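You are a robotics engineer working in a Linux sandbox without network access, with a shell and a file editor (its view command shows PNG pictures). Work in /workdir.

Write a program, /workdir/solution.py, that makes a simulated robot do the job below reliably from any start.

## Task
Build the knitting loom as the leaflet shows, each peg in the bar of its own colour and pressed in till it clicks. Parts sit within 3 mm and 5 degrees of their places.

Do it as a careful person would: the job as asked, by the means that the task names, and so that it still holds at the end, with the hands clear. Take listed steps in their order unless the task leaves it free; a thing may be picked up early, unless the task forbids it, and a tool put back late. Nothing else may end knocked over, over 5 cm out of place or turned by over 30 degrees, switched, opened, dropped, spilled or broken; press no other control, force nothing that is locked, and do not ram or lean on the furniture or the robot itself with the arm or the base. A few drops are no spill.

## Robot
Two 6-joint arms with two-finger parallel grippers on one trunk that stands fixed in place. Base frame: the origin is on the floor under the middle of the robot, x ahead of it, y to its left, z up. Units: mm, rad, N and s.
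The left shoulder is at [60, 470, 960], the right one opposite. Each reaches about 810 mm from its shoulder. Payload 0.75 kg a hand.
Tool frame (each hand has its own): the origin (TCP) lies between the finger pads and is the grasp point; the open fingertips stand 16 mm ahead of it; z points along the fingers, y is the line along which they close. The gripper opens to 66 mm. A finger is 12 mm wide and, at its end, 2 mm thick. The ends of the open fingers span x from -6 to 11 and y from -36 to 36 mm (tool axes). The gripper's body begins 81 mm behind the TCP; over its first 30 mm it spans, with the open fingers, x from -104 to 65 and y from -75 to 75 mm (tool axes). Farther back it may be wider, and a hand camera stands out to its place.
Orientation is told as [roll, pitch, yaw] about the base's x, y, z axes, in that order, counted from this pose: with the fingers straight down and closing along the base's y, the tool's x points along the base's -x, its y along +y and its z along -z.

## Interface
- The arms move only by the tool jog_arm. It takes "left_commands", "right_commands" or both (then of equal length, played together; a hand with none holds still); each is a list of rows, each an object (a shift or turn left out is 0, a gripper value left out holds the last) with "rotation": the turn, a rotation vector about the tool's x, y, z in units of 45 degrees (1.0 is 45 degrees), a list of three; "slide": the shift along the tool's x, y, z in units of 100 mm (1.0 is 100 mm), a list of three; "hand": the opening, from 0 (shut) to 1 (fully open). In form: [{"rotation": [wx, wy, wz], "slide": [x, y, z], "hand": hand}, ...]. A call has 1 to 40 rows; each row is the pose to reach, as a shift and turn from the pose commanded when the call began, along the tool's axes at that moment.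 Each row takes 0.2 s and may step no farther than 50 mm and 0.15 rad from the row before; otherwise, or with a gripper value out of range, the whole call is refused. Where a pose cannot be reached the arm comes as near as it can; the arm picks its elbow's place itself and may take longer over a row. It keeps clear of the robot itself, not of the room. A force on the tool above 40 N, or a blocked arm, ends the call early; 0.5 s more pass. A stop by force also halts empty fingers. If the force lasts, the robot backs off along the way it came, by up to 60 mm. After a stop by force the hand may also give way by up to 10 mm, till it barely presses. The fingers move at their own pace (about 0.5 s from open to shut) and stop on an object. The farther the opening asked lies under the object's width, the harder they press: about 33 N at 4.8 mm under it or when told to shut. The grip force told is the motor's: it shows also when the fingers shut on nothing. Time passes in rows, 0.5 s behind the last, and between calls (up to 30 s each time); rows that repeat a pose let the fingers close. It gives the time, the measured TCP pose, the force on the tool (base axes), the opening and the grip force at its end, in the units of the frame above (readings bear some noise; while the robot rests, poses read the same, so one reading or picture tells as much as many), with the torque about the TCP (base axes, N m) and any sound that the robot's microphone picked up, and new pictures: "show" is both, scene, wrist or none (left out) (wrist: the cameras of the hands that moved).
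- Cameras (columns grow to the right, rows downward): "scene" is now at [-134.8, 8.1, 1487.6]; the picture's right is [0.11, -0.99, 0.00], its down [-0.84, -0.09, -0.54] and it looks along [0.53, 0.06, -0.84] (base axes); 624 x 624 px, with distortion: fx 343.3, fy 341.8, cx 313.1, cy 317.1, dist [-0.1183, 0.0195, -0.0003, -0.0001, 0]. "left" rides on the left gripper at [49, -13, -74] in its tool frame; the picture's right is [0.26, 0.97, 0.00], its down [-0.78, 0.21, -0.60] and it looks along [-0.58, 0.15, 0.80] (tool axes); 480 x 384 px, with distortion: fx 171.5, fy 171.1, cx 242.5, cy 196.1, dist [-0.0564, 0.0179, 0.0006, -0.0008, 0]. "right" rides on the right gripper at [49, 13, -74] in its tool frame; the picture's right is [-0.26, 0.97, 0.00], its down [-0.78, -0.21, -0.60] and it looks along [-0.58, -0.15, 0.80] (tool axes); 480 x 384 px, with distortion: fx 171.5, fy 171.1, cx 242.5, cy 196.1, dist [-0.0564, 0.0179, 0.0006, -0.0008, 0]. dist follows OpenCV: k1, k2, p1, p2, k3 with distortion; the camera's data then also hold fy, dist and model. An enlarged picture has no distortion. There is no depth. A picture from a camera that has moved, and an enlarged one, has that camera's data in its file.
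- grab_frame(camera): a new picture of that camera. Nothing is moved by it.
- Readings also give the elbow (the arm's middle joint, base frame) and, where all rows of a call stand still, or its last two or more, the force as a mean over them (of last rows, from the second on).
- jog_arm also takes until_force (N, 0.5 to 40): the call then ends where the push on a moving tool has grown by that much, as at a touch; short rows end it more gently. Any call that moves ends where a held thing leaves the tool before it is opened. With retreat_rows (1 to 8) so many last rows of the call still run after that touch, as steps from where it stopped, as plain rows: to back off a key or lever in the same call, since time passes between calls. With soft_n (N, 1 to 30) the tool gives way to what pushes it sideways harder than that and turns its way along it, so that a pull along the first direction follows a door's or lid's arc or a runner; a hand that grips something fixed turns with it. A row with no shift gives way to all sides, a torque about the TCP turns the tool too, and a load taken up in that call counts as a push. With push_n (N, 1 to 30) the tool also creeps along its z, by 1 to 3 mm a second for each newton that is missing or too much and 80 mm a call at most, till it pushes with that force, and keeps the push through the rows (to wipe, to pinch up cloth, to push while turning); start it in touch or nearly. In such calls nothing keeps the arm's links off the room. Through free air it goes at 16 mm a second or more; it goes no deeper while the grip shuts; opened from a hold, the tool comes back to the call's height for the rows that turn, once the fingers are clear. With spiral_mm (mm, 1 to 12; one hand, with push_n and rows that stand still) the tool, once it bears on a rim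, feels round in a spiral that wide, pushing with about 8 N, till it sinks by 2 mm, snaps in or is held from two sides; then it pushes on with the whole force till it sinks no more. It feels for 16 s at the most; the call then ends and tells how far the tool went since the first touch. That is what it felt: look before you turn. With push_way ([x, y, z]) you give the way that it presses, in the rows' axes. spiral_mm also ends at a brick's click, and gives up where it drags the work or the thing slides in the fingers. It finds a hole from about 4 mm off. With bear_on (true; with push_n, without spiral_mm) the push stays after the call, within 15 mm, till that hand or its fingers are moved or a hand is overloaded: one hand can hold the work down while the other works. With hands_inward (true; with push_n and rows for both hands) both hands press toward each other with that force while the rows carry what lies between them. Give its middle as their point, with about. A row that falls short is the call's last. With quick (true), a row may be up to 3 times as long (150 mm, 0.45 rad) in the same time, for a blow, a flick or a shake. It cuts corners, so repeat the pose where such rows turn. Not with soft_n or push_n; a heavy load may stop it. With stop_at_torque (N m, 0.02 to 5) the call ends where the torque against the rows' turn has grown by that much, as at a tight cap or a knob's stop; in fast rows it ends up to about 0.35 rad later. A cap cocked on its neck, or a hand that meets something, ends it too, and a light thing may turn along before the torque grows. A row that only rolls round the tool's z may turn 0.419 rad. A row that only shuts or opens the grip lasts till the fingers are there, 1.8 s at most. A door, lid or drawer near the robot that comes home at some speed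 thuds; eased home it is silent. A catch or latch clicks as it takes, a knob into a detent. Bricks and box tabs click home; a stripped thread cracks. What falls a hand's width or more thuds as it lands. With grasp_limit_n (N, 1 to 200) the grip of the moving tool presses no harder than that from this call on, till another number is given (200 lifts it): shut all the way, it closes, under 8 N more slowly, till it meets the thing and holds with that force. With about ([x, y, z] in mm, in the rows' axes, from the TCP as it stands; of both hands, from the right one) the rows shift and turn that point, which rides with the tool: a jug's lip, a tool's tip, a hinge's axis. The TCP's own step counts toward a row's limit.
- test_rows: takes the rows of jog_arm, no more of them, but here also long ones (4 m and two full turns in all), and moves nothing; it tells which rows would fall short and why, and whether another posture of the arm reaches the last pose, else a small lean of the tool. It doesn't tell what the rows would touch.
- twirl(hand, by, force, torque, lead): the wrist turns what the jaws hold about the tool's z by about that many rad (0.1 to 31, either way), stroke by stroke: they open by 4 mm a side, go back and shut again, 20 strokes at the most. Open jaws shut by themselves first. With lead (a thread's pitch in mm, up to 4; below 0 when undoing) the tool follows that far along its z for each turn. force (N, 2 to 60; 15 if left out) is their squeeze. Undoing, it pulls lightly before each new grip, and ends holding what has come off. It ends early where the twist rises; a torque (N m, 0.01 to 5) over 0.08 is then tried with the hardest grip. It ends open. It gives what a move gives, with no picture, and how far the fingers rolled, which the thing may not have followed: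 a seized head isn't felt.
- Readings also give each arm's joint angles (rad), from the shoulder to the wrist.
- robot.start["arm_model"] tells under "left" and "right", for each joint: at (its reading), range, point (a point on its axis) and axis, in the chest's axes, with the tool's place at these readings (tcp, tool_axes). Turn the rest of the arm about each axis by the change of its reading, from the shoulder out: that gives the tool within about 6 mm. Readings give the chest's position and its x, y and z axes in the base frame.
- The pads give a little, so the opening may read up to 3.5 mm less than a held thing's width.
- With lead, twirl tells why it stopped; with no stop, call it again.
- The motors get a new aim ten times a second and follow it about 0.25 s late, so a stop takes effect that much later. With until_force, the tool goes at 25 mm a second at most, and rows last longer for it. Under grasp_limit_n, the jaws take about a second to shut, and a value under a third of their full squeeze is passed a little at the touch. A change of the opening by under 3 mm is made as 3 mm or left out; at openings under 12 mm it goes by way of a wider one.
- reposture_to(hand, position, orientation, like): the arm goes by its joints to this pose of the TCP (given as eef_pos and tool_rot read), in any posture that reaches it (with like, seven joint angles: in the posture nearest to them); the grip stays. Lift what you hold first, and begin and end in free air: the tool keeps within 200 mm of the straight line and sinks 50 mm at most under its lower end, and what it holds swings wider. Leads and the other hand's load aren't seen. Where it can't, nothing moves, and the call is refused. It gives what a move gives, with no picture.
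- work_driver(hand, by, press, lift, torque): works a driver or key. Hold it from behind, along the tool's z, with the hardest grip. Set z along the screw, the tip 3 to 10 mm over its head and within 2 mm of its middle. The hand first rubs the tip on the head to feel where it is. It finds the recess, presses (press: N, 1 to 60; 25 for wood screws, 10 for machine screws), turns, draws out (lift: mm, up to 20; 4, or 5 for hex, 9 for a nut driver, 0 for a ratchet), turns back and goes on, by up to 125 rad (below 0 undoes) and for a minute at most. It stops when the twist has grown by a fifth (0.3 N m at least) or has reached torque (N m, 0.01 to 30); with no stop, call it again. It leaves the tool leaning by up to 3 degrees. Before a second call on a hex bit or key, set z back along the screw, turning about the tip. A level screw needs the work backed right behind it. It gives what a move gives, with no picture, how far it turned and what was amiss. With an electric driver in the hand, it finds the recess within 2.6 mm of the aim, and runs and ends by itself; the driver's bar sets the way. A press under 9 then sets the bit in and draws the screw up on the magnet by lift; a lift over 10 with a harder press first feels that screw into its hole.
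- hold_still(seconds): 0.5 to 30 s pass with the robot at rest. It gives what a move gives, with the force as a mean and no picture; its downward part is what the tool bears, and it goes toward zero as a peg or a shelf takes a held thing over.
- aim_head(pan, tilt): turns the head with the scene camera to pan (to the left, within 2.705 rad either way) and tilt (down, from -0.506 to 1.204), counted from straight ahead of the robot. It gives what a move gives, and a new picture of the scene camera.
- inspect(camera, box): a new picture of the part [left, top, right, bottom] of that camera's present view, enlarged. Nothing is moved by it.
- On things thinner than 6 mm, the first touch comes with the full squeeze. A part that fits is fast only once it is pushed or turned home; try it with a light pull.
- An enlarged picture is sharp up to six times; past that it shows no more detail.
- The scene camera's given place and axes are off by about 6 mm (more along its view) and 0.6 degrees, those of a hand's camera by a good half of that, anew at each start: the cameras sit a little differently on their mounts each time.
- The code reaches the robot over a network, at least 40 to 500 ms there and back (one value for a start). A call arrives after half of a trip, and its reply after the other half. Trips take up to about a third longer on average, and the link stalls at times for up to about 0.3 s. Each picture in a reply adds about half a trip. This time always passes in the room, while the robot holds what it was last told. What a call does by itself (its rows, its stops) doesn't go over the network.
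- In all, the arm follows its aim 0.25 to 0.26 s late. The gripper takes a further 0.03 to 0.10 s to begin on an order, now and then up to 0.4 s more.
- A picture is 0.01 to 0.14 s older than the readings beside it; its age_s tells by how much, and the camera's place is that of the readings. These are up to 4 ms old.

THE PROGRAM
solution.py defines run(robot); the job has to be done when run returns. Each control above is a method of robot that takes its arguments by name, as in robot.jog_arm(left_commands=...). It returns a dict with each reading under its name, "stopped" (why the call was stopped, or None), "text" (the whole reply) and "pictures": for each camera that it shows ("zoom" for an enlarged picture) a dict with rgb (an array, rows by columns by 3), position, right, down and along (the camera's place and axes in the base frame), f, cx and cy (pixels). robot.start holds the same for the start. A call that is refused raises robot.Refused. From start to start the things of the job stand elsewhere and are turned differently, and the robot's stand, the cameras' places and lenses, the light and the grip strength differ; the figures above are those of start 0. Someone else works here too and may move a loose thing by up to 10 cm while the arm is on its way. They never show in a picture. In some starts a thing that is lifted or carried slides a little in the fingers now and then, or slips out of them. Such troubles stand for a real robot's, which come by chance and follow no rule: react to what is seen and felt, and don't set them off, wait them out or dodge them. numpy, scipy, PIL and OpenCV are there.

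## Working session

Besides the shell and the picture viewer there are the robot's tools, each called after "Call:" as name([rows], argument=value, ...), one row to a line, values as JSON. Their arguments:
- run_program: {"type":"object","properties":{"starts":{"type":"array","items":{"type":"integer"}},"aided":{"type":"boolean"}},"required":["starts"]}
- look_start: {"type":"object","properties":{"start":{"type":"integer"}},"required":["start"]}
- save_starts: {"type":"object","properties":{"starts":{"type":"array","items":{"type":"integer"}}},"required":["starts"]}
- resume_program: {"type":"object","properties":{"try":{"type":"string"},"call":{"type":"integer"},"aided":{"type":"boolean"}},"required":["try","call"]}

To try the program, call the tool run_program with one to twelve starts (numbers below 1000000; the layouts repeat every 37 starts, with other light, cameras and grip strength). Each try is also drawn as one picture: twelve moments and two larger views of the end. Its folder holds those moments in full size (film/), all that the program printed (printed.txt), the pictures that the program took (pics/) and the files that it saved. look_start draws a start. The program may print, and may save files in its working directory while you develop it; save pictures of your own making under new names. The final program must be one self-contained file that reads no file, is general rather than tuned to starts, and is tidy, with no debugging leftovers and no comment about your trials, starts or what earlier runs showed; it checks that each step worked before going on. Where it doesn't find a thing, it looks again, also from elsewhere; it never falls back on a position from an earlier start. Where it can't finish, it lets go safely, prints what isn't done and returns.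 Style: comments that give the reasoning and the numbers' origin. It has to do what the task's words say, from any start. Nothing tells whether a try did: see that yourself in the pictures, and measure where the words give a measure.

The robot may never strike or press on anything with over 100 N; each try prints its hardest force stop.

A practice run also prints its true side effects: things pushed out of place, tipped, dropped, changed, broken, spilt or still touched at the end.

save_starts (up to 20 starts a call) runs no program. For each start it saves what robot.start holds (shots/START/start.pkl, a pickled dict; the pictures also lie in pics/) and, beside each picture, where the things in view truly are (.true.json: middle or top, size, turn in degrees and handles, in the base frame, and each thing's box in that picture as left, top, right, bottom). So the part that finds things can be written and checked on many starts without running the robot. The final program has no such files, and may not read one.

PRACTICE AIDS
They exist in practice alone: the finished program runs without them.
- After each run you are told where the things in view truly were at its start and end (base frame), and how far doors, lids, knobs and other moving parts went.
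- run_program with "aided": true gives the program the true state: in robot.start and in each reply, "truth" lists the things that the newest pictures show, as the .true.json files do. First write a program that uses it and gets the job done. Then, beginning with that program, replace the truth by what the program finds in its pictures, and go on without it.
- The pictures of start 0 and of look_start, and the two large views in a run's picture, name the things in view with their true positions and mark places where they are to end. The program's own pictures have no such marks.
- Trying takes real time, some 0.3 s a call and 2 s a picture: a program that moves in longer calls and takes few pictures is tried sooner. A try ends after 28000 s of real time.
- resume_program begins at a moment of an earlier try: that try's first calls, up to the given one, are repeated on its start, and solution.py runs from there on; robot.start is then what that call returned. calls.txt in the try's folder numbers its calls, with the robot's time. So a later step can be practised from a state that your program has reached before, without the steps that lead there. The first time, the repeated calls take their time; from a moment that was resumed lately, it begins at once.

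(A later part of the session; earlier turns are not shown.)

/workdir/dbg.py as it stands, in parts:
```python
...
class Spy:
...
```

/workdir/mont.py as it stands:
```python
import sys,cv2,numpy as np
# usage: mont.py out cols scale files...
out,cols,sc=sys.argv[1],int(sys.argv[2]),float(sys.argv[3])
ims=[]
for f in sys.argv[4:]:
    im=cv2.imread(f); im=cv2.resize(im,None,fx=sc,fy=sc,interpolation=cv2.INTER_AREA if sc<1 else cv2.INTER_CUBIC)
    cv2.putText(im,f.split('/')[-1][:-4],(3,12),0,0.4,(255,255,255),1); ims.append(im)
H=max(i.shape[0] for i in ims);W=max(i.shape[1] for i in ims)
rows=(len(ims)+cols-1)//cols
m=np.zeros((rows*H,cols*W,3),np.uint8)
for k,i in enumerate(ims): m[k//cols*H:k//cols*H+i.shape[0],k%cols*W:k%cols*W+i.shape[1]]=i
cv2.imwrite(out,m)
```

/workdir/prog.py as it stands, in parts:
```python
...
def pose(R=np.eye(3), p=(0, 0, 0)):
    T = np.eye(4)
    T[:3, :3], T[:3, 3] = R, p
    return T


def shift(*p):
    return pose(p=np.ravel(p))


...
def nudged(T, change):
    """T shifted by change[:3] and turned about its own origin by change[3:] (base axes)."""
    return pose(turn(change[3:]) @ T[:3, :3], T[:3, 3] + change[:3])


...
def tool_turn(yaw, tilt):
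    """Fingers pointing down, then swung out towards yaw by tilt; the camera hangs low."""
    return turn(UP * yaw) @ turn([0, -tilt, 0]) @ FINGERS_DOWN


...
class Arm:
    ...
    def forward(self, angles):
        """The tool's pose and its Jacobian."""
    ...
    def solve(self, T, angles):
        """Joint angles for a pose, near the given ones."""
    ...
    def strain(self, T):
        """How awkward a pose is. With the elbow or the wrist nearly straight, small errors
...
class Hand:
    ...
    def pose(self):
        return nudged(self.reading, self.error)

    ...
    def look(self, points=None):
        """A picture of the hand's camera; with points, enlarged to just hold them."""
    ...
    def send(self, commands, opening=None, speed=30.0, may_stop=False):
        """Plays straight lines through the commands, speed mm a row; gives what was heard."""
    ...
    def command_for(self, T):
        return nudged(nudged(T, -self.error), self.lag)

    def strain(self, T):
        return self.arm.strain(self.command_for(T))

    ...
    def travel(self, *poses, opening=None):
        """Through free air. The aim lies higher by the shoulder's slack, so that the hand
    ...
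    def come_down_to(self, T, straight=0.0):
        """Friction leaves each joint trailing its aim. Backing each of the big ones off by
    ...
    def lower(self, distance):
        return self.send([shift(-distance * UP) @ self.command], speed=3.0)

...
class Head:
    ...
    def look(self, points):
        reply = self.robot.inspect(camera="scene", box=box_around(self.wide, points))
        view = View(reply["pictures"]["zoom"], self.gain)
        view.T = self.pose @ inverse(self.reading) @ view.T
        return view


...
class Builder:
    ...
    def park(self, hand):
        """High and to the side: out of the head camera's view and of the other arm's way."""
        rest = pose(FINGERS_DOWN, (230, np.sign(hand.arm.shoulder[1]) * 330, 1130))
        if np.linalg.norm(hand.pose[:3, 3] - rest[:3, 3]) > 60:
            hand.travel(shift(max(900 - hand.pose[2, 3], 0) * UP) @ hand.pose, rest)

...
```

```bash
cd /workdir && cat hooks.py dbg.py build.sh sl.sh resume.sh; ls runs | tail
```

```text
N=[0]; SPY=[None]; _match=Bench.match
def match(self,eye,view,focus,look):
    [setattr(p,'seen',0) for p in self.parts]; ok=_match(self,eye,view,focus,look); N[0]+=1
    parts=self.standing()+([eye.held] if eye.held else []); tag={FIRST_LOOK:'FIRST',AFTER_TRAVEL:'wide',CLOSE_LOOK:'close'}.get(look,'other')
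    odd=[p for p in self.standing() if p not in self.pegs and p.seen>=60 and p.support<GOOD and p not in focus]
    f=lambda ps:' '.join('%s %d:%.2f'%(p.name.replace(' ','')[:7]+p.name[-3:-2],p.seen,p.support) for p in ps)
    L(f' v{N[0]:03d} c{SPY[0].n}',getattr(eye,'side','head')[0],tag,'z' if view.focal[0]>200 else 'w','OK' if ok else 'NO',(eye.error*S6).round(1),f(focus),('ODD '+f(odd)) if odd and ok else '',
      ('grip %s %s'%(eye.grip[:3,3].round(1),(eye.grip[:3,2]*57.3).round(0))) if eye.held else '')
    cv2.imwrite(f'v{N[0]:03d}.jpg',overlay(view,parts,[eye.fingers()] if hasattr(eye,'side') else [],1.5 if hasattr(eye,'side') else 1,f'{N[0]} {tag} {ok}'),[1,80])
    pickle.dump(dict(call=SPY[0].n,T=view.T,gain=eye.gain,parts=[(p.name,p.colour,p.T,p in focus,p is eye.held) for p in parts],pose=eye.pose,opening=getattr(eye,'opening',0)),open('states.pkl','ab'))
    return ok
Bench.match=match
def logged(cls,name,show=lambda a,r:''):
    fn=getattr(cls,name) if cls else globals()[name]
    def w(*a,**k):
        if cls is Builder and name!='miss': L(f'{name} c{SPY[0].n} t{SPY[0].clock:.0f}',*[x.name if isinstance(x,Part) else x.side if isinstance(x,Hand) else x for x in a[1:] if isinstance(x,(Part,Hand,tuple))])
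        t=time.time(); r=fn(*a,**k); s=show(a,r)
        if s: L('     ',name,s,'(%.1fs)'%(time.time()-t) if time.time()-t>.3 else '')
        return r
    if cls: setattr(cls,name,w)
    else: globals()[name]=w
P3=lambda T:'%.1f %.1f %.1f'%(T[0,3],T[1,3],np.degrees(heading(T[:3,0])))
for n in('survey','pick_bar','lay_bar','pick_peg','set_peg','recover','resurvey','press_home','rescue_peg','final_check'):
    if hasattr(Builder,n): logged(Builder,n)
logged(Builder,'miss',lambda a,r:'%.2f h%.1f a%.1f'%(r[0],r[1],r[2]*57.3)+' F%s w%.1f lag%s'%(a[1].force.round(0),a[1].opening,a[1].lag[:3].round(1)))
logged(Bench,'seek',lambda a,r:f'{a[2].name} {r} {P3(a[2].T)} {a[2].seen}:{a[2].support:.2f}')
logged(Bench,'seek_held',lambda a,r:f'{a[1].held.seen}:{a[1].held.support:.2f} {a[1].grip[:3,3]} x{a[1].grip[:3,0]*57.3} z{a[1].grip[:3,2]*57.3} w{a[1].opening}')
logged(Hand,'find_fingers',lambda a,r:f'{r} {(a[0].camera-a[0].told_camera)[:3,3]} gain {a[0].gain}')
logged(Hand,'press',lambda a,r:f'{a[2]} {r} F{a[0].force}')
logged(None,'choose_site',lambda a,r:P3(r)); logged(None,'choose_aside',lambda a,r:P3(r))
logged(None,'choose_bar_grasp',lambda a,r:f'{r[0].side} {r[1][:3,3]} z{r[1][:3,2]} y{r[1][:3,1]} {r[2]} strain {r[0].strain(a[1].T@r[1]):.1f}')
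logged(None,'choose_peg',lambda a,r:f'{r[0].side} {r[1].T[:2,3]} yaw {r[2][0]:.2f} off {r[2][0]-heading(r[1].T[:3,3]-r[0].arm.shoulder):.2f} tilt {r[2][1]}')
import io,base64,zlib,copy
class Pk(pickle.Pickler):
    def persistent_id(s,o):
        if isinstance(o,Spy): return 'spy'
        if isinstance(o,type) and o.__name__ in globals() and globals()[o.__name__] is o and o.__module__==Builder.__module__: return o.__name__
        if isinstance(o,np.ndarray) and o.size>150000: return 'big'
class Upk(pickle.Unpickler):
    def persistent_load(s,k): return SPY[0] if k=='spy' else None if k=='big' else globals()[k]
_step=Builder.step
def step(self):
    f=io.BytesIO(); Pk(f,2).dump(self); os.makedirs('st',exist_ok=True); open('st/%d.z'%SPY[0].n,'wb').write(zlib.compress(f.getvalue())); return _step(self)
Builder.step=step
_run=run
def run(robot):
    import traceback
    SPY[0]=Spy(robot); t=time.time()
    try:
        if 'RESUME' in globals():
            SPY[0].n=RESUME[0]; b=Upk(io.BytesIO(zlib.decompress(base64.b64decode(RESUME[1])))).load(); b.work()
        else: _run(SPY[0])
    except Exception: L(traceback.format_exc()); print(traceback.format_exc()[-300:])
    L('END calls',SPY[0].n,'clock',SPY[0].clock,'real %.0f'%(time.time()-t))
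import json,glob,os,pickle,time
np.set_printoptions(suppress=True,precision=2,linewidth=170)
def overlay(view,parts,screens=(),sc=1.5,text=''):
    im=cv2.resize(np.clip(view.image,0,255).astype(np.uint8)[:,:,::-1],None,fx=sc,fy=sc,interpolation=cv2.INTER_CUBIC).copy()
    index,local,pixel,normal,found=find_edges(view,parts,screens,2)
    if len(index):
        T=np.array([p.T for p in parts])[index]; uv=view.project(np.einsum('nij,nj->ni',T[:,:3,:3],local)+T[:,:3,3]); r=dot(uv-pixel,normal)
        for p,e,f in zip(uv,r,found):
            x,y=np.round((p+.5)*sc-.5).astype(int); im[y:y+1+(sc>1.2),x:x+1+(sc>1.2)]=(255,0,0) if f and abs(e)<1 else (0,0,255)
    cv2.putText(im,text,(3,14),0,.45,(0,0,0),3); cv2.putText(im,text,(3,14),0,.45,(255,255,255),1)
    return im
def loadpic(f):
    d=json.load(open(f[:-4]+'.json')); d['rgb']=cv2.imread(f)[:,:,::-1].copy(); return d
def L(*a): print(*a,file=open('log.txt','a'))
S6=np.repeat([1,180/np.pi],3)
class Spy:
    def __init__(s,robot): s._r=robot; s.start=robot.start; s.Refused=robot.Refused; s.n=0; s.seen=set(); s.clock=0; s.truth=None
    def __getattr__(s,name):
        def call(**k):
            s.n+=1; r=getattr(s._r,name)(**k); s.clock=r.get('clock',s.clock); s.truth=r.get('truth',s.truth)
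            for l in r['text'].split('\n'):
                if l and not l.startswith(('left','right','chest','clock','head pan','stops so','taken')) and 'it has an f' not in l:
                    key=(name,l[:14])
                    if name in('inspect','grab_frame','aim_head') and key in s.seen: continue
                    s.seen.add(key); L('   TEXT',s.n,name,l[:230])
            new=set(r)-s.seen; s.seen|=new
            new=[k for k in new if not k.startswith(('left','right','taken')) and 'it has an f' not in k]
            if new and s.n>1: L('   KEYS',{k:str(r[k])[:80] for k in new})
            return r
        return call
# usage: build.sh [dev files...]  -> solution.py
cd /workdir; cat src/[a-z]_*.py "$@" > solution.py; cat src/[a-z]_*.py > prog.py
# short log: sl.sh run [from-regex]
cut -c1-${W:-170} /workdir/runs/$1*/log.txt | sed -n "/${2:-.}/,\$p" | grep -v '^  File\|^    [a-z~ ]*[(~^]'
# resume.sh RUN CALL : builds solution.py that goes on from the state saved at that call
cd /workdir; f=$(ls runs/$1*/st/$2.z); echo "RESUME=($2,'$(base64 -w0 $f)')" > /tmp/res.py; sh build.sh dbg.py hooks.py /tmp/res.py
015_start0
016_start0
017_start0
018_start0
019_start0
020_start0
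021_start0
022_start0
022_start17
022_start4
```

```bash
cd /workdir && sh sl.sh 022_start4 | tail -75; sh sl.sh 022_start17 | head -60
```

```text
      miss 0.90 h22.8 a0.3 F[ 2. -2.  3.] w31.9 lag[-1.5  3.5 -5.3] 
 v056 c133 l close w OK [-13.1   4.7   0.1   0.3   0.8   1.9] pinkbarb 314:0.96  
      seek_held 217:0.96 [ 1.57 -0.05 18.38] x[-57.3    0.16  -0.08] z[  0.08   0.15 -57.3 ] w18.7 
lay_bar c136 t198 left
 v057 c138 l wide w OK [-13.1   4.2   0.3   0.4   0.8   2. ] tealbarb 202:0.83 pinkbarb 218:0.97  grip [ 1.6 -0.  18.4] [  0.   0. -57.]
 v058 c140 l close w OK [-13.    4.3   0.1   0.4   0.7   2. ] tealbarb 142:0.96 pinkbarb 217:0.96  grip [ 1.6 -0.  18.4] [  0.   0. -57.]
      miss 1.13 h14.8 a0.3 F[ 2. -1.  3.] w18.7 lag[-1.5  3.6 -5.7] 
 v059 c142 l close w OK [-13.1   4.3  -0.1   0.4   0.7   2. ] tealbarb 111:0.87 pinkbarb 218:0.96  grip [ 1.6 -0.  18.4] [  0.   0. -57.]
      miss 1.09 h1.9 a0.1 F[ 2. -2.  4.] w18.7 lag[-1.6  3.4 -4.9] 
 v060 c144 l close w OK [-13.1   4.3  -0.2   0.4   0.6   2. ] tealbarb 111:0.93 pinkbarb 217:0.96  grip [ 1.6 -0.  18.4] [  0.   0. -57.]
      miss 0.69 h2.8 a0.5 F[ 2. -2.  2.] w18.7 lag[-2.2  3.6 -4.7] 
 v061 c146 l close w OK [-13.2   4.2  -0.1   0.5   0.5   2. ] tealbarb 107:0.86 pinkbarb 218:0.96  grip [ 1.6 -0.  18.4] [  0.   0. -57.]
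      miss 1.04 h0.1 a0.7 F[ 3. -2.  8.] w18.7 lag[-2.2  3.6 -4.7] 
 v062 c149 l wide w OK [-12.8   4.1  -0.1   0.4   0.7   2.1] tealbarb 225:0.93 pinkbarb 324:0.99  
pick_bar c149 t216 pink bar
      choose_bar_grasp left [ 3.  0. 20.] z[ 0.  0. -1.] y[0. 1. 0.] True strain 0.0 
 v063 c151 l wide w OK [-12.7   3.9   0.3   0.4   0.8   2.2] pinkbarb 324:0.94  
 v064 c153 l close w OK [-12.8   4.2   0.2   0.3   0.8   2.1] pinkbarb 319:0.97  
      miss 1.71 h23.4 a0.1 F[ 1. -1.  3.] w31.9 lag[-2.3  3.2 -5.8] 
 v065 c155 l close w OK [-12.9   4.2   0.2   0.3   0.8   2.1] pinkbarb 313:0.96  
      seek_held 212:0.98 [-0.38 -0.05 16.02] x[-57.3   -0.44  -0.29] z[  0.29  -0.03 -57.3 ] w18.7 
lay_bar c158 t227 left
 v066 c160 l wide w OK [-12.6   3.6   0.5   0.4   0.9   2.3] tealbarb 198:0.98 pinkbarb 213:0.98  grip [-0.4 -0.1 16. ] [  0.   0. -57.]
 v067 c162 l close w OK [-12.5   3.7   0.2   0.4   0.8   2.3] tealbarb 133:0.98 pinkbarb 212:0.98  grip [-0.4 -0.1 16. ] [  0.   0. -57.]
      miss 1.16 h13.5 a0.2 F[ 0. -2.  3.] w18.7 lag[-2.3  3.3 -5. ] 
 v068 c164 l close w OK [-12.6   3.8   0.1   0.4   0.8   2.3] tealbarb 109:0.95 pinkbarb 213:0.98  grip [-0.4 -0.  16. ] [  0.  -0. -57.]
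      miss 1.26 h4.1 a0.3 F[ 2. -2.  2.] w18.7 lag[-2.   3.2 -5.8] 
 v069 c166 l close w OK [-12.6   3.7   0.    0.4   0.7   2.3] tealbarb 107:0.93 pinkbarb 213:0.96  grip [-0.4 -0.  16. ] [  0.  -0. -57.]
      miss 1.41 h2.3 a0.2 F[ 1. -0.  3.] w18.7 lag[-1.7  3.  -5. ] 
 v070 c168 l close w OK [-12.5   3.8  -0.2   0.4   0.6   2.3] tealbarb 111:0.89 pinkbarb 213:0.98  grip [-0.4 -0.  16. ] [  0.  -0. -57.]
      miss 0.38 h3.5 a0.2 F[ 1. -2.  3.] w18.7 lag[-1.5  3.3 -5. ] 
 v071 c170 l close w OK [-12.6   3.8  -0.2   0.4   0.6   2.3] tealbarb 99:0.89 pinkbarb 212:0.96  grip [-0.4 -0.  16. ] [  0.  -0. -57.]
      miss 0.51 h-0.2 a0.3 F[-2.  2.  5.] w18.7 lag[-1.5  3.3 -5. ] 
 v072 c173 l wide w OK [-12.3   3.5   0.1   0.3   0.8   2.4] tealbarb 215:0.88 pinkbarb 323:0.98  
pick_bar c173 t248 yellow bar
      choose_bar_grasp left [-3.  0. 20.] z[ 0.  0. -1.] y[-0. -1.  0.] True strain 0.0 
 v073 c175 l wide w OK [-12.6   4.9  -0.1   1.    2.4   1.7] yellowbb 311:0.99  
 v074 c177 l close w OK [-12.9   5.    0.4   1.1   2.7   1.7] yellowbb 311:0.94  
      miss 1.41 h21.9 a0.1 F[ 1. -2.  4.] w31.9 lag[-2.5  4.3 -5.2] 
 v075 c179 l close w OK [-13.1   5.1  -0.1   0.9   2.6   1.7] yellowbb 310:0.81  
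      seek_held 215:0.96 [ 0.89 -0.29 19.51] x[57.3   0.19  0.03] z[  0.02   1.88 -57.27] w18.9 
lay_bar c182 t262 left
 v076 c184 l wide w OK [-14.8   3.9   1.1   0.    1.1   2. ] tealbarb 237:0.96 yellowbb 215:0.90  grip [ 0.8 -0.3 19.5] [  0.   2. -57.]
 v077 c186 l close w OK [-14.9   3.8   0.4   0.    0.9   2. ] tealbarb 212:0.97 yellowbb 214:0.96  grip [ 0.8 -0.3 19.5] [  0.   2. -57.]
      miss 1.95 h22.7 a0.4 F[ 2. -2.  4.] w18.9 lag[-1.8  4.  -4.5] 
 v078 c188 l close w OK [-14.9   3.7   0.    0.1   0.7   2. ] tealbarb 216:0.98 yellowbb 213:0.96  grip [ 0.9 -0.3 19.5] [  0.   2. -57.]
      miss 3.12 h11.6 a0.5 F[-0. -0.  2.] w18.9 lag[-2.1  3.4 -4.3] 
 v079 c190 l close w OK [-15.    3.8   0.2   0.    0.8   2. ] tealbarb 213:0.99 yellowbb 214:0.97  grip [ 0.8 -0.3 19.5] [  0.   2. -57.]
      miss 1.90 h13.1 a0.2 F[ 1. -2.  3.] w18.9 lag[-2.1  3.5 -4.7] 
 v080 c192 l close w OK [-14.4   3.4   0.2   0.1   0.8   2. ] tealbarb 213:0.98 yellowbb 212:0.98  grip [ 1.  -0.2 19.5] [ -1.   1. -57.]
      miss 3.84 h17.6 a2.3 F[-4.  0.  8.] w18.9 lag[-2.   4.  -6.9] 
 v081 c194 l close w OK [-14.2   3.2   0.4  -0.    0.8   2. ] tealbarb 222:0.99 yellowbb 209:0.96  grip [ 1.1 -0.1 19.5] [ -2.   1. -57.]
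      miss 2.62 h10.8 a0.3 F[ 1. -0.  2.] w18.7 lag[-1.7  3.2 -5.6] 
 v082 c196 l close w OK [-13.9   2.9   0.5  -0.1   0.9   2. ] tealbarb 216:0.99 yellowbb 209:0.99  grip [ 1.3 -0.1 19.5] [ -3.   0. -57.]
      miss 4.52 h17.7 a1.5 F[-3.  1. 10.] w18.7 lag[-2.8  3.2 -8.1] 
 v083 c198 l close w OK [-13.8   2.8   0.6  -0.1   0.9   2. ] tealbarb 239:0.97 yellowbb 209:0.96  grip [ 1.3  0.  19.5] [ -3.  -0. -57.]
      miss 1.53 h8.9 a0.3 F[0. 0. 3.] w18.7 lag[-2.2  3.1 -6.1] 
 v084 c200 l close w OK [-13.1   2.3   0.7  -0.1   0.8   2. ] tealbarb 239:0.96 yellowbb 215:0.97  grip [ 1.6 -0.  19.3] [ -6.  -0. -57.]
      miss 4.94 h18.2 a2.9 F[-4.  1. 10.] w18.9 lag[-2.7  3.9 -8.2] 
 v085 c202 l close w OK [-12.8   2.1   0.9   0.2   0.9   2. ] tealbarb 237:0.92 yellowbb 215:0.95  grip [ 1.7  0.  19.3] [ -6.  -0. -57.]
      miss 1.89 h10.5 a0.3 F[-2.  1.  6.] w18.7 lag[-1.9  3.4 -6.9] 
Traceback (most recent call last):
<run_path>.Trouble: the hand does not settle

END calls 202 clock 298.5 real 335
      find_fingers False [0. 0. 0.] gain [1. 1. 1.] (0.7s)
      find_fingers True [ 0.6  -2.45 -2.8 ] gain [0.79 0.84 0.89] (0.7s)
survey c4 t5
      seek teal bar True 483.3 152.7 29.6 306:0.19 (0.6s)
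      seek pink bar True 479.7 58.2 -7.1 310:0.18 (0.6s)
      seek yellow bar True 304.6 37.3 72.8 308:0.29 (0.6s)
      seek purple bar True 628.3 113.5 64.5 301:0.35 (0.6s)
      seek rack True 514.3 -73.2 12.6 173:0.09 (2.3s)
 v001 c6 h wide z OK [-4.1 -0.6  8.4  0.3  0.1  0.1]   
      choose_site 352.0 64.0 -8.6 (0.8s)
pick_bar c6 t6 yellow bar
      choose_bar_grasp left [-3.  0. 20.] z[ 0.  0. -1.] y[-0. -1.  0.] True strain 0.0 
 v002 c8 l wide w OK [-2.4 -4.8  6.4 -1.1  1.   0.8] yellowbb 311:0.78  
 v003 c10 l close w OK [-2.7 -4.8  6.  -1.4  1.1  0.8] yellowbb 311:0.94  
      miss 2.17 h21.1 a0.8 F[ 2. -2.  3.] w32.0 lag[-1.8  3.1 -6.5] 
 v004 c12 l close w OK [-2.6 -4.7  5.9 -1.5  1.2  0.8] yellowbb 311:0.97  
      miss 1.56 h22.0 a0.5 F[-0. -1.  2.] w32.0 lag[-2.2  2.9 -6.5] 
 v005 c14 l close w OK [-2.8 -4.7  5.8 -1.6  1.5  0.8] yellowbb 310:0.94  
      seek_held 225:0.96 [ 0.87  1.27 20.02] x[57.3  -0.27  0.3 ] z[  0.3    0.15 -57.3 ] w18.7 
      choose_aside 352.0 184.0 149.4 (0.3s)
lay_bar c17 t27 left
 v006 c19 l wide w OK [-2.8 -4.7  5.8 -1.6  1.5  0.8] yellowbb 224:0.91  grip [ 0.9  1.4 20. ] [  0.  -0. -57.]
 v007 c21 l close w OK [-2.8 -4.7  5.8 -1.6  1.5  0.8] yellowbb 224:0.95  grip [ 0.8  1.4 19.8] [  0.  -0. -57.]
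      miss 1.35 h14.8 a0.4 F[ 0. -1.  2.] w18.7 lag[-2.6  3.9 -6.2] 
 v008 c23 l close w OK [-2.8 -4.7  5.8 -1.6  1.5  0.8] yellowbb 225:0.93  grip [ 0.9  1.4 19.8] [  1.  -0. -57.]
      miss 0.27 h3.5 a0.3 F[ 2. -2.  3.] w18.7 lag[-3.1  3.8 -6.1] 
 v009 c25 l close w OK [-2.8 -4.7  5.8 -1.6  1.5  0.8] yellowbb 224:0.92  grip [ 1.   1.4 19.8] [ -0.  -0. -57.]
      miss 0.40 h2.8 a1.2 F[-0.  1. 13.] w18.7 lag[-3.1  3.8 -6.1] 
 v010 c28 l wide w OK [-2.8 -4.5  4.4 -1.3 -0.1  0.7] yellowbb 311:0.95  
pick_bar c28 t41 teal bar
      choose_bar_grasp left [ 3.  0. 20.] z[ 0.  0. -1.] y[0. 1. 0.] True strain 0.2 
 v011 c30 l wide w OK [-5.4 -7.5  5.  -1.2 -0.4  0.9] tealbarb 310:0.93  
 v012 c32 l close w OK [-5.3 -7.5  4.7 -1.4 -0.4  1. ] tealbarb 321:0.94  
      miss 0.63 h22.8 a0.2 F[ 2. -2.  4.] w31.9 lag[-2.1  3.6 -7. ] 
 v013 c34 l close w OK [-5.2 -7.7  4.6 -1.4 -0.4  1. ] tealbarb 306:0.98  
      seek_held 223:0.94 [ 3.08  1.45 20.12] x[-57.3   -0.14  -0.34] z[  0.34  -1.44 -57.28] w18.7 
lay_bar c37 t53 left
 v014 c39 l wide w OK [-5.2 -7.6  4.8 -1.4 -0.4  1. ] tealbarb 223:0.87  grip [ 3.1  1.4 20.2] [  0.  -1. -57.]
 v015 c41 l close w OK [-5.2 -7.6  4.8 -1.4 -0.4  1. ] tealbarb 220:0.89  grip [ 3.1  1.3 20.1] [  0.  -1. -57.]
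      miss 0.96 h15.0 a0.4 F[ 0. -2.  3.] w18.7 lag[-3.   3.2 -6.5] 
 v016 c43 l close w OK [-5.2 -7.6  4.8 -1.4 -0.4  1. ] tealbarb 220:0.87  grip [ 3.1  1.3 20.1] [  0.  -1. -57.]
      miss 1.13 h3.3 a0.3 F[ 1. -1.  3.] w18.7 lag[-2.8  3.7 -6.3] 
 v017 c45 l close w OK [-5.2 -7.6  4.8 -1.4 -0.4  1. ] tealbarb 219:0.89  grip [ 3.1  1.3 20.1] [  0.  -1. -57.]
      miss 1.17 h0.0 a0.3 F[-0. -0.  7.] w18.7 lag[-2.8  3.7 -6.3] 
 v018 c48 l wide w OK [-5.3 -7.1  5.5 -1.6 -0.2  0.9] tealbarb 324:0.97  
pick_bar c48 t66 pink bar
      choose_bar_grasp left [-10.07   0.    21.53] z[ 0.3   0.   -0.96] y[0. 1. 0.] True strain 0.4 
 v019 c50 l wide w OK [-7.9 -5.3  3.4 -1.7 -0.4  0.8] pinkbarb 310:0.81  
 v020 c52 l close w OK [-7.7 -5.5  3.5 -1.8 -0.2  0.8] pinkbarb 309:0.91  
      miss 0.74 h23.0 a0.5 F[ 2. -2.  3.] w31.9 lag[-1.7  3.4 -7.2] 
 v021 c54 l close w OK [-7.6 -5.6  3.8 -1.8 -0.1  0.8] pinkbarb 297:0.86  
      seek_held 207:0.77 [-5.06  1.28 23.08] x[-54.94   0.19  16.26] z[-16.27  -0.51 -54.94] w19.1 
lay_bar c57 t77 left
 v022 c59 l wide w OK [-8.3 -7.1  4.  -1.4 -0.1  0.7] tealbarb 158:0.97 pinkbarb 208:0.86  grip [-5.1  1.4 23.3] [-16.  -1. -55.]
 v023 c61 l close w OK [-8.4 -7.5  4.4 -1.3 -0.   0.7] tealbarb 110:0.89 pinkbarb 206:0.80  grip [-5.   1.3 23.1] [-16.  -1. -55.]
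      miss 1.18 h15.3 a0.4 F[ 0. -1.  3.] w19.1 lag[-2.5  3.  -6.8] 
 v024 c63 l close w OK [-8.5 -7.7  4.3 -1.2  0.   0.6] tealbarb 101:0.79 pinkbarb 205:0.89  grip [-5.1  1.1 23. ] [-16.   0. -55.]
      miss 1.01 h3.4 a0.6 F[ 1. -1.  2.] w19.1 lag[-2.5  2.7 -6.7] 
 v025 c65 l close w OK [-8.4 -7.8  4.2 -1.2  0.1  0.7] tealbarb 105:0.91 pinkbarb 206:0.91  grip [-5.1  1.  23. ] [-16.   0. -55.]
      miss 0.61 h3.1 a0.3 F[-0. -2.  2.] w19.1 lag[-2.4  2.8 -6.6] 
```

```bash
cd /workdir && cat > /tmp/st.py <<'E'
import pickle,sys,numpy as np,glob
np.set_printoptions(suppress=True,precision=2,linewidth=200)
d=glob.glob('/workdir/runs/'+sys.argv[1]+'*')[0]
f=open(d+'/states.pkl','rb'); S=[]
while True:
    try: S.append(pickle.load(f))
    except EOFError: break
for i in range(int(sys.argv[2]),int(sys.argv[3])+1):
    s=S[i-1]
    print(i,'c',s['call'],'hand',s['pose'][:3,3],' | '.join('%s %.1f %.1f %.1f %.1f'%(n[:4],T[0,3],T[1,3],T[2,3]-740,np.degrees(np.arctan2(T[1,0],T[0,0]))) for n,c,T,fo,h in s['parts'] if 'bar' in n or h))
E
python3 /tmp/st.py 022_start4 56 85; cd runs/022_start4; python3 ../../mont.py /workdir/m.png 3 0.8 v076.jpg v077.jpg v078.jpg v079.jpg v080.jpg v081.jpg; ls | head -20 | tr '\n' ' '
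```

```text
56 c 133 hand [438.58 156.42 758.78] teal 485.0 231.3 -0.0 -33.1 | pink 436.5 156.4 0.0 -32.7 | yell 295.1 222.8 0.0 79.7 | purp 605.8 198.2 -0.0 -65.5
57 c 138 hand [432.06 162.78 801.12] teal 485.0 231.4 -0.0 -33.3 | yell 295.1 222.8 0.0 79.7 | purp 605.8 198.2 -0.0 -65.5 | pink 430.1 164.2 42.8 -32.9
58 c 140 hand [436.69 155.9  773.16] teal 484.9 231.3 -0.0 -33.1 | yell 295.1 222.8 0.0 79.7 | purp 605.8 198.2 -0.0 -65.5 | pink 435.4 156.8 14.8 -33.5
59 c 142 hand [437.17 155.76 760.31] teal 485.1 231.1 -0.0 -33.0 | yell 295.1 222.8 0.0 79.7 | purp 605.8 198.2 -0.0 -65.5 | pink 435.8 156.7 1.9 -33.0
60 c 144 hand [437.9  155.02 761.18] teal 485.1 231.2 -0.0 -32.8 | yell 295.1 222.8 0.0 79.7 | purp 605.8 198.2 -0.0 -65.5 | pink 436.6 156.0 2.7 -33.2
61 c 146 hand [438.13 155.36 758.25] teal 485.3 231.3 -0.0 -32.8 | yell 295.1 222.8 0.0 79.7 | purp 605.8 198.2 -0.0 -65.5 | pink 436.9 156.3 -0.2 -33.2
62 c 149 hand [437.98 155.93 814.5 ] teal 485.1 231.3 -0.0 -33.2 | pink 437.1 156.4 -0.0 -33.0 | yell 295.1 222.8 0.0 79.7 | purp 605.8 198.2 -0.0 -65.5
63 c 151 hand [434.63 159.62 815.58] teal 485.0 231.3 -0.0 -33.3 | pink 437.1 156.4 -0.0 -33.0 | yell 295.1 222.8 0.0 79.7 | purp 605.8 198.2 -0.0 -65.5
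64 c 153 hand [439.44 156.2  783.42] teal 485.0 231.0 -0.0 -33.1 | pink 437.1 156.1 0.0 -32.9 | yell 295.1 222.8 0.0 79.7 | purp 605.8 198.2 -0.0 -65.5
65 c 155 hand [437.67 157.61 756.23] teal 485.2 231.0 -0.0 -32.8 | pink 437.2 156.1 0.0 -32.9 | yell 295.1 222.8 0.0 79.7 | purp 605.8 198.2 -0.0 -65.5
66 c 160 hand [431.32 162.74 800.36] teal 485.2 231.1 -0.0 -33.1 | yell 295.1 222.8 0.0 79.7 | purp 605.8 198.2 -0.0 -65.5 | pink 431.0 163.0 44.4 -32.5
67 c 162 hand [435.67 156.54 769.41] teal 485.1 231.0 -0.0 -32.9 | yell 295.1 222.8 0.0 79.7 | purp 605.8 198.2 -0.0 -65.5 | pink 435.9 156.4 13.4 -33.0
68 c 164 hand [435.56 156.3  760.08] teal 485.2 230.9 -0.0 -32.7 | yell 295.1 222.8 0.0 79.7 | purp 605.8 198.2 -0.0 -65.5 | pink 435.9 156.1 4.1 -32.7
69 c 166 hand [435.61 156.35 758.24] teal 485.2 231.0 -0.0 -32.6 | yell 295.1 222.8 0.0 79.7 | purp 605.8 198.2 -0.0 -65.5 | pink 435.8 156.2 2.2 -32.7
70 c 168 hand [436.06 155.33 759.53] teal 485.1 230.8 -0.0 -32.6 | yell 295.1 222.8 0.0 79.7 | purp 605.8 198.2 -0.0 -65.5 | pink 436.3 155.2 3.5 -32.7
71 c 170 hand [436.5  155.6  755.79] teal 485.2 230.9 -0.0 -32.5 | yell 295.1 222.8 0.0 79.7 | purp 605.8 198.2 -0.0 -65.5 | pink 436.8 155.4 -0.3 -32.7
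72 c 173 hand [436.23 157.88 809.81] teal 485.0 230.9 -0.0 -33.0 | pink 436.9 155.5 0.0 -32.5 | yell 295.1 222.8 0.0 79.7 | purp 605.8 198.2 -0.0 -65.5
73 c 175 hand [293.66 227.13 808.31] teal 485.0 230.9 -0.0 -33.0 | pink 436.9 155.5 0.0 -32.5 | yell 295.1 222.6 -0.0 80.4 | purp 605.8 198.2 -0.0 -65.5
74 c 177 hand [295.85 220.72 781.88] teal 485.0 230.9 -0.0 -33.0 | pink 436.9 155.5 0.0 -32.5 | yell 295.6 222.5 -0.0 80.4 | purp 605.8 198.2 -0.0 -65.5
75 c 179 hand [295.7  221.54 759.63] teal 485.0 230.9 -0.0 -33.0 | pink 436.9 155.5 0.0 -32.5 | yell 296.0 222.3 -0.0 80.5 | purp 605.8 198.2 -0.0 -65.5
76 c 184 hand [418.35 221.13 818.48] teal 485.4 231.1 -0.0 -33.3 | pink 436.6 156.0 0.0 -32.9 | purp 605.8 198.2 -0.0 -65.5 | yell 419.5 221.4 58.9 58.0
77 c 186 hand [422.72 219.45 782.11] teal 485.5 231.3 -0.0 -33.3 | pink 436.7 156.0 0.0 -32.9 | purp 605.8 198.2 -0.0 -65.5 | yell 423.6 220.0 22.6 57.4
78 c 188 hand [424.03 220.54 770.93] teal 485.6 231.5 -0.0 -33.3 | pink 436.7 156.1 0.0 -32.8 | purp 605.8 198.2 -0.0 -65.5 | yell 424.8 221.2 11.4 56.9
79 c 190 hand [423.66 219.49 772.54] teal 485.7 231.4 -0.0 -33.3 | pink 436.9 156.1 0.0 -32.9 | purp 605.8 198.2 -0.0 -65.5 | yell 424.5 220.0 13.0 56.9
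80 c 192 hand [424.6  218.09 775.79] teal 484.6 232.0 -0.0 -33.7 | pink 435.4 157.1 0.0 -33.3 | purp 605.8 198.2 -0.0 -65.5 | yell 425.7 218.7 16.3 57.7
81 c 194 hand [422.72 221.92 770.1 ] teal 484.2 232.3 -0.0 -33.8 | pink 435.0 157.7 0.0 -33.5 | purp 605.8 198.2 -0.0 -65.5 | yell 423.2 222.4 10.6 56.4
82 c 196 hand [425.34 220.98 776.25] teal 483.6 232.8 -0.0 -34.0 | pink 434.2 158.4 0.0 -33.7 | purp 605.8 198.2 -0.0 -65.5 | yell 426.0 221.4 16.8 56.8
83 c 198 hand [421.56 222.14 768.18] teal 483.3 232.9 -0.0 -34.1 | pink 433.8 158.8 0.0 -33.9 | purp 605.8 198.2 -0.0 -65.5 | yell 421.7 222.5 8.7 56.1
84 c 200 hand [424.09 220.93 775.38] teal 481.9 233.7 -0.0 -34.6 | pink 431.9 160.1 0.0 -34.3 | purp 605.8 198.2 -0.0 -65.5 | yell 424.5 221.5 16.0 56.3
85 c 202 hand [420.32 224.9  769.66] teal 481.4 234.0 -0.0 -34.9 | pink 431.2 160.8 0.0 -34.7 | purp 605.8 198.2 -0.0 -65.5 | yell 420.1 224.9 10.3 55.4
calls.txt film film.png log.txt pics printed.txt solution.py st states.pkl v001.jpg v002.jpg v003.jpg v004.jpg v005.jpg v006.jpg v007.jpg v008.jpg v009.jpg v010.jpg v011.jpg 
```

View /workdir/m.png

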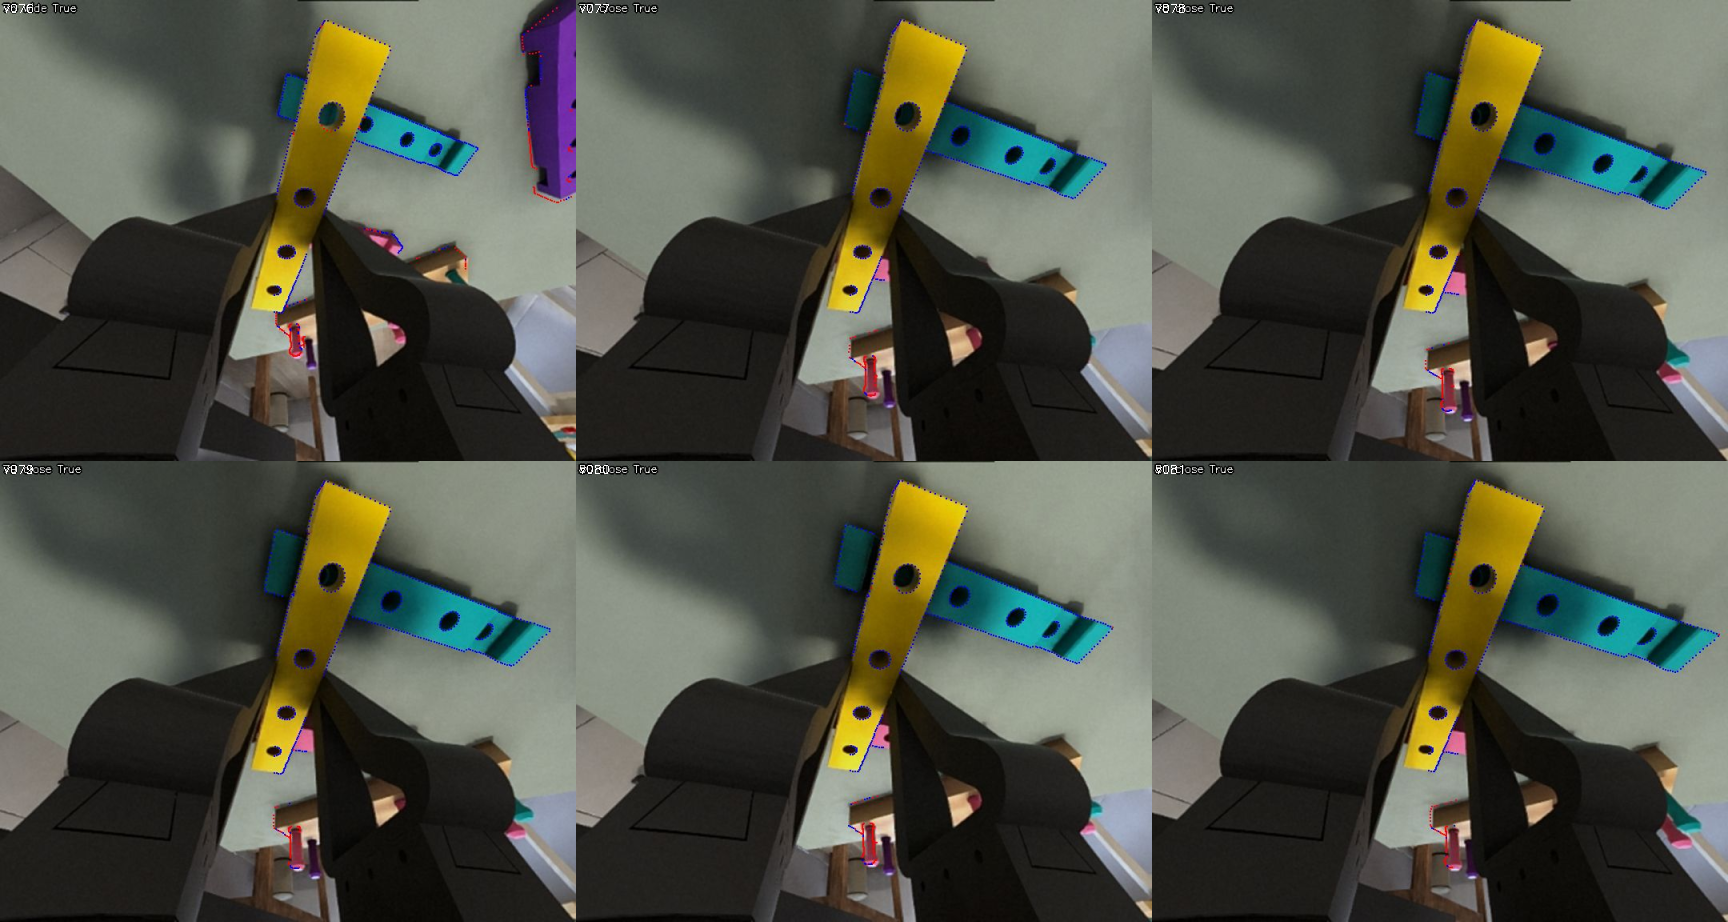

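```bash
cd /workdir/runs/022_start4 && sed -n 183,192p calls.txt | cut -c1-400; ls pics | tail -5; cat pics/$(ls pics | grep json | tail -1)
```

```text
183 263.9 s jog_arm
184 264.1 s grab_frame
185 266.9 s jog_arm
186 267.1 s grab_frame
187 270.7 s jog_arm
188 270.9 s grab_frame
189 274.6 s jog_arm
190 274.9 s grab_frame
191 278.6 s jog_arm
192 278.8 s grab_frame
230_left.png
232_left.json
232_left.png
234_left.json
234_left.png
{"position": [454.9, 273.8, 837.3], "right": [0.9299, -0.3673, -0.0173], "down": [-0.2633, -0.6981, 0.6657], "along": [-0.2565, -0.6145, -0.746], "f": 171.5, "cx": 242.5, "cy": 196.1, "fy": 171.1, "dist": [-0.0564, 0.0179, 0.0006, -0.0008, 0], "model": "radial", "age_s": 0.035}
```

```bash
cd /workdir && cat > e2.py <<'E'

def run(robot):
    robot=Spy(robot); rng=np.random.default_rng(1); out=[]
    b=Builder(robot)
    for hand in b.hands: b.park(hand)
    for hand,T0 in ((b.hands[0],pose(tool_turn(1.0-np.pi,0)@np.eye(3),(423,219,830))),(b.hands[1],pose(tool_turn(0.9,0.55),(400,50,840)))):
        if hand.side=='left' and not np.isfinite(hand.strain(T0)): T0=pose(tool_turn(1.0,0),(423,219,830))
        hand.travel(shift(0,0,60)@T0)
        for variant in 'ABCD':
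            for k in range(8):
                T=nudged(T0,np.r_[rng.normal(0,1.5,3),rng.normal(0,.008,3)])
                command=hand.command_for(T); lag=hand.lag.copy()
                if variant=='A': hand.come_down_to(T)
                if variant=='B': hand.come_down_to(T,10)
                if variant in 'CD':
                    q=hand.arm.solve(command,hand.angles); d=np.array([0.014,-0.06,-0.035,0.02,0.03*(1 if hand.side=='left' else 1),0.02])
                    shares=(1,1,1,.7,.45,.25,.1,0) if variant=='C' else (1,1,1,.75,.55,.4,.28,.18,.11,.05,0,0,0)
                    hand.send([hand.arm.forward(q+s*d)[0] for s in shares],speed=25.)
                hand.lag=lag
                told=hand.reading.copy(); hand.look(); cam=hand.reading.copy()
                hand.lower(6); told2=hand.reading.copy(); hand.look()
                out.append((hand.side,variant,command,told,cam,hand.angles,hand.arm.solve(command,hand.angles)-hand.arm.solve(cam,hand.angles),hand.reading.copy()))
                pickle.dump(out,open('out.pkl','wb'))
        b.park(hand)
E
sh build.sh dbg.py e2.py
```

```text
(no output)
```

Call:
run_program(starts=[4,0], aided=true)

```text
start 4: the program ran to its end; ended at 361 s after 262 calls; force stops 0; side effects: none; picture: runs/023_start4/film.png
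truly, at the start (base frame, mm): loom bar middle [427.0, 262.0, 749.0], turned 23.0 degrees; loom bar middle [404.0, 118.0, 749.0], turned 2.0 degrees; loom bar middle [309.0, 219.0, 749.0], turned 79.0 degrees; loom bar middle [620.0, 193.0, 749.0], turned 114.0 degrees; loom peg middle [423.0, 8.0, 770.0], turned 100.0 degrees; loom peg middle [530.0, 27.0, 770.0], turned 100.0 degrees; loom peg middle [381.0, 39.0, 770.0], turned 100.0 degrees; loom peg middle [488.0, 58.0, 770.0], turned 100.0 degrees; loom peg middle [452.0, 52.0, 770.0], turned 100.0 degrees; loom peg middle [558.0, 71.0, 770.0], turned 100.0 degrees; loom peg middle [494.0, 21.0, 770.0], turned 100.0 degrees; loom peg middle [565.0, 33.0, 770.0], turned 100.0 degrees; loom peg middle [417.0, 46.0, 770.0], turned 100.0 degrees; loom peg middle [459.0, 14.0, 770.0], turned 100.0 degrees; loom peg middle [523.0, 64.0, 770.0], turned 100.0 degrees; loom peg middle [388.0, 2.0, 770.0], turned 100.0 degrees
truly, at the end (base frame, mm): loom bar middle [427.0, 262.0, 749.0], turned 23.0 degrees; loom bar middle [404.0, 118.0, 749.0], turned 2.0 degrees; loom bar middle [309.0, 219.0, 749.0], turned 79.0 degrees; loom bar middle [620.0, 193.0, 749.0], turned 114.0 degrees; loom peg middle [423.0, 8.0, 770.0], turned 100.0 degrees; loom peg middle [530.0, 27.0, 770.0], turned 100.0 degrees; loom peg middle [381.0, 39.0, 770.0], turned 100.0 degrees; loom peg middle [488.0, 58.0, 770.0], turned 100.0 degrees; loom peg middle [452.0, 52.0, 770.0], turned 100.0 degrees; loom peg middle [558.0, 71.0, 770.0], turned 100.0 degrees; loom peg middle [494.0, 21.0, 770.0], turned 100.0 degrees; loom peg middle [565.0, 33.0, 770.0], turned 100.0 degrees; loom peg middle [417.0, 46.0, 770.0], turned 100.0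 degrees; loom peg middle [459.0, 14.0, 770.0], turned 100.0 degrees; loom peg middle [523.0, 64.0, 770.0], turned 100.0 degrees; loom peg middle [388.0, 2.0, 770.0], turned 100.0 degrees

start 0: the program ran to its end; ended at 396 s after 262 calls; force stops 0; side effects: none; picture: runs/023_start0/film.png
truly, at the start (base frame, mm): loom bar middle [474.0, 150.0, 749.0], turned -15.0 degrees; loom bar middle [476.0, 72.0, 749.0], turned -2.0 degrees; loom bar middle [304.0, 123.0, 749.0], turned 87.0 degrees; loom bar middle [624.0, 114.0, 749.0], turned 85.0 degrees; loom peg middle [442.0, -87.0, 770.0], turned 92.0 degrees; loom peg middle [550.0, -83.0, 770.0], turned 92.0 degrees; loom peg middle [405.0, -50.0, 770.0], turned 92.0 degrees; loom peg middle [513.0, -47.0, 770.0], turned 92.0 degrees; loom peg middle [477.0, -48.0, 770.0], turned 92.0 degrees; loom peg middle [585.0, -44.0, 770.0], turned 92.0 degrees; loom peg middle [514.0, -85.0, 770.0], turned 92.0 degrees; loom peg middle [586.0, -82.0, 770.0], turned 92.0 degrees; loom peg middle [441.0, -49.0, 770.0], turned 92.0 degrees; loom peg middle [478.0, -86.0, 770.0], turned 92.0 degrees; loom peg middle [549.0, -46.0, 770.0], turned 92.0 degrees; loom peg middle [406.0, -88.0, 770.0], turned 92.0 degrees
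truly, at the end (base frame, mm): loom bar middle [474.0, 150.0, 749.0], turned -15.0 degrees; loom bar middle [476.0, 72.0, 749.0], turned -2.0 degrees; loom bar middle [304.0, 123.0, 749.0], turned 87.0 degrees; loom bar middle [624.0, 114.0, 749.0], turned 85.0 degrees; loom peg middle [442.0, -87.0, 770.0], turned 92.0 degrees; loom peg middle [550.0, -83.0, 770.0], turned 92.0 degrees; loom peg middle [405.0, -50.0, 770.0], turned 92.0 degrees; loom peg middle [513.0, -47.0, 770.0], turned 92.0 degrees; loom peg middle [477.0, -48.0, 770.0], turned 92.0 degrees; loom peg middle [585.0, -44.0, 770.0], turned 92.0 degrees; loom peg middle [514.0, -85.0, 770.0], turned 92.0 degrees; loom peg middle [586.0, -82.0, 770.0], turned 92.0 degrees; loom peg middle [441.0, -49.0, 770.0], turned 92.0 degrees; loom peg middle [478.0, -86.0, 770.0], turned 92.0 degrees; loom peg middle [549.0, -46.0, 770.0], turned 92.0 degrees; loom peg middle [406.0, -88.0, 770.0], turned 92.0 degrees
```

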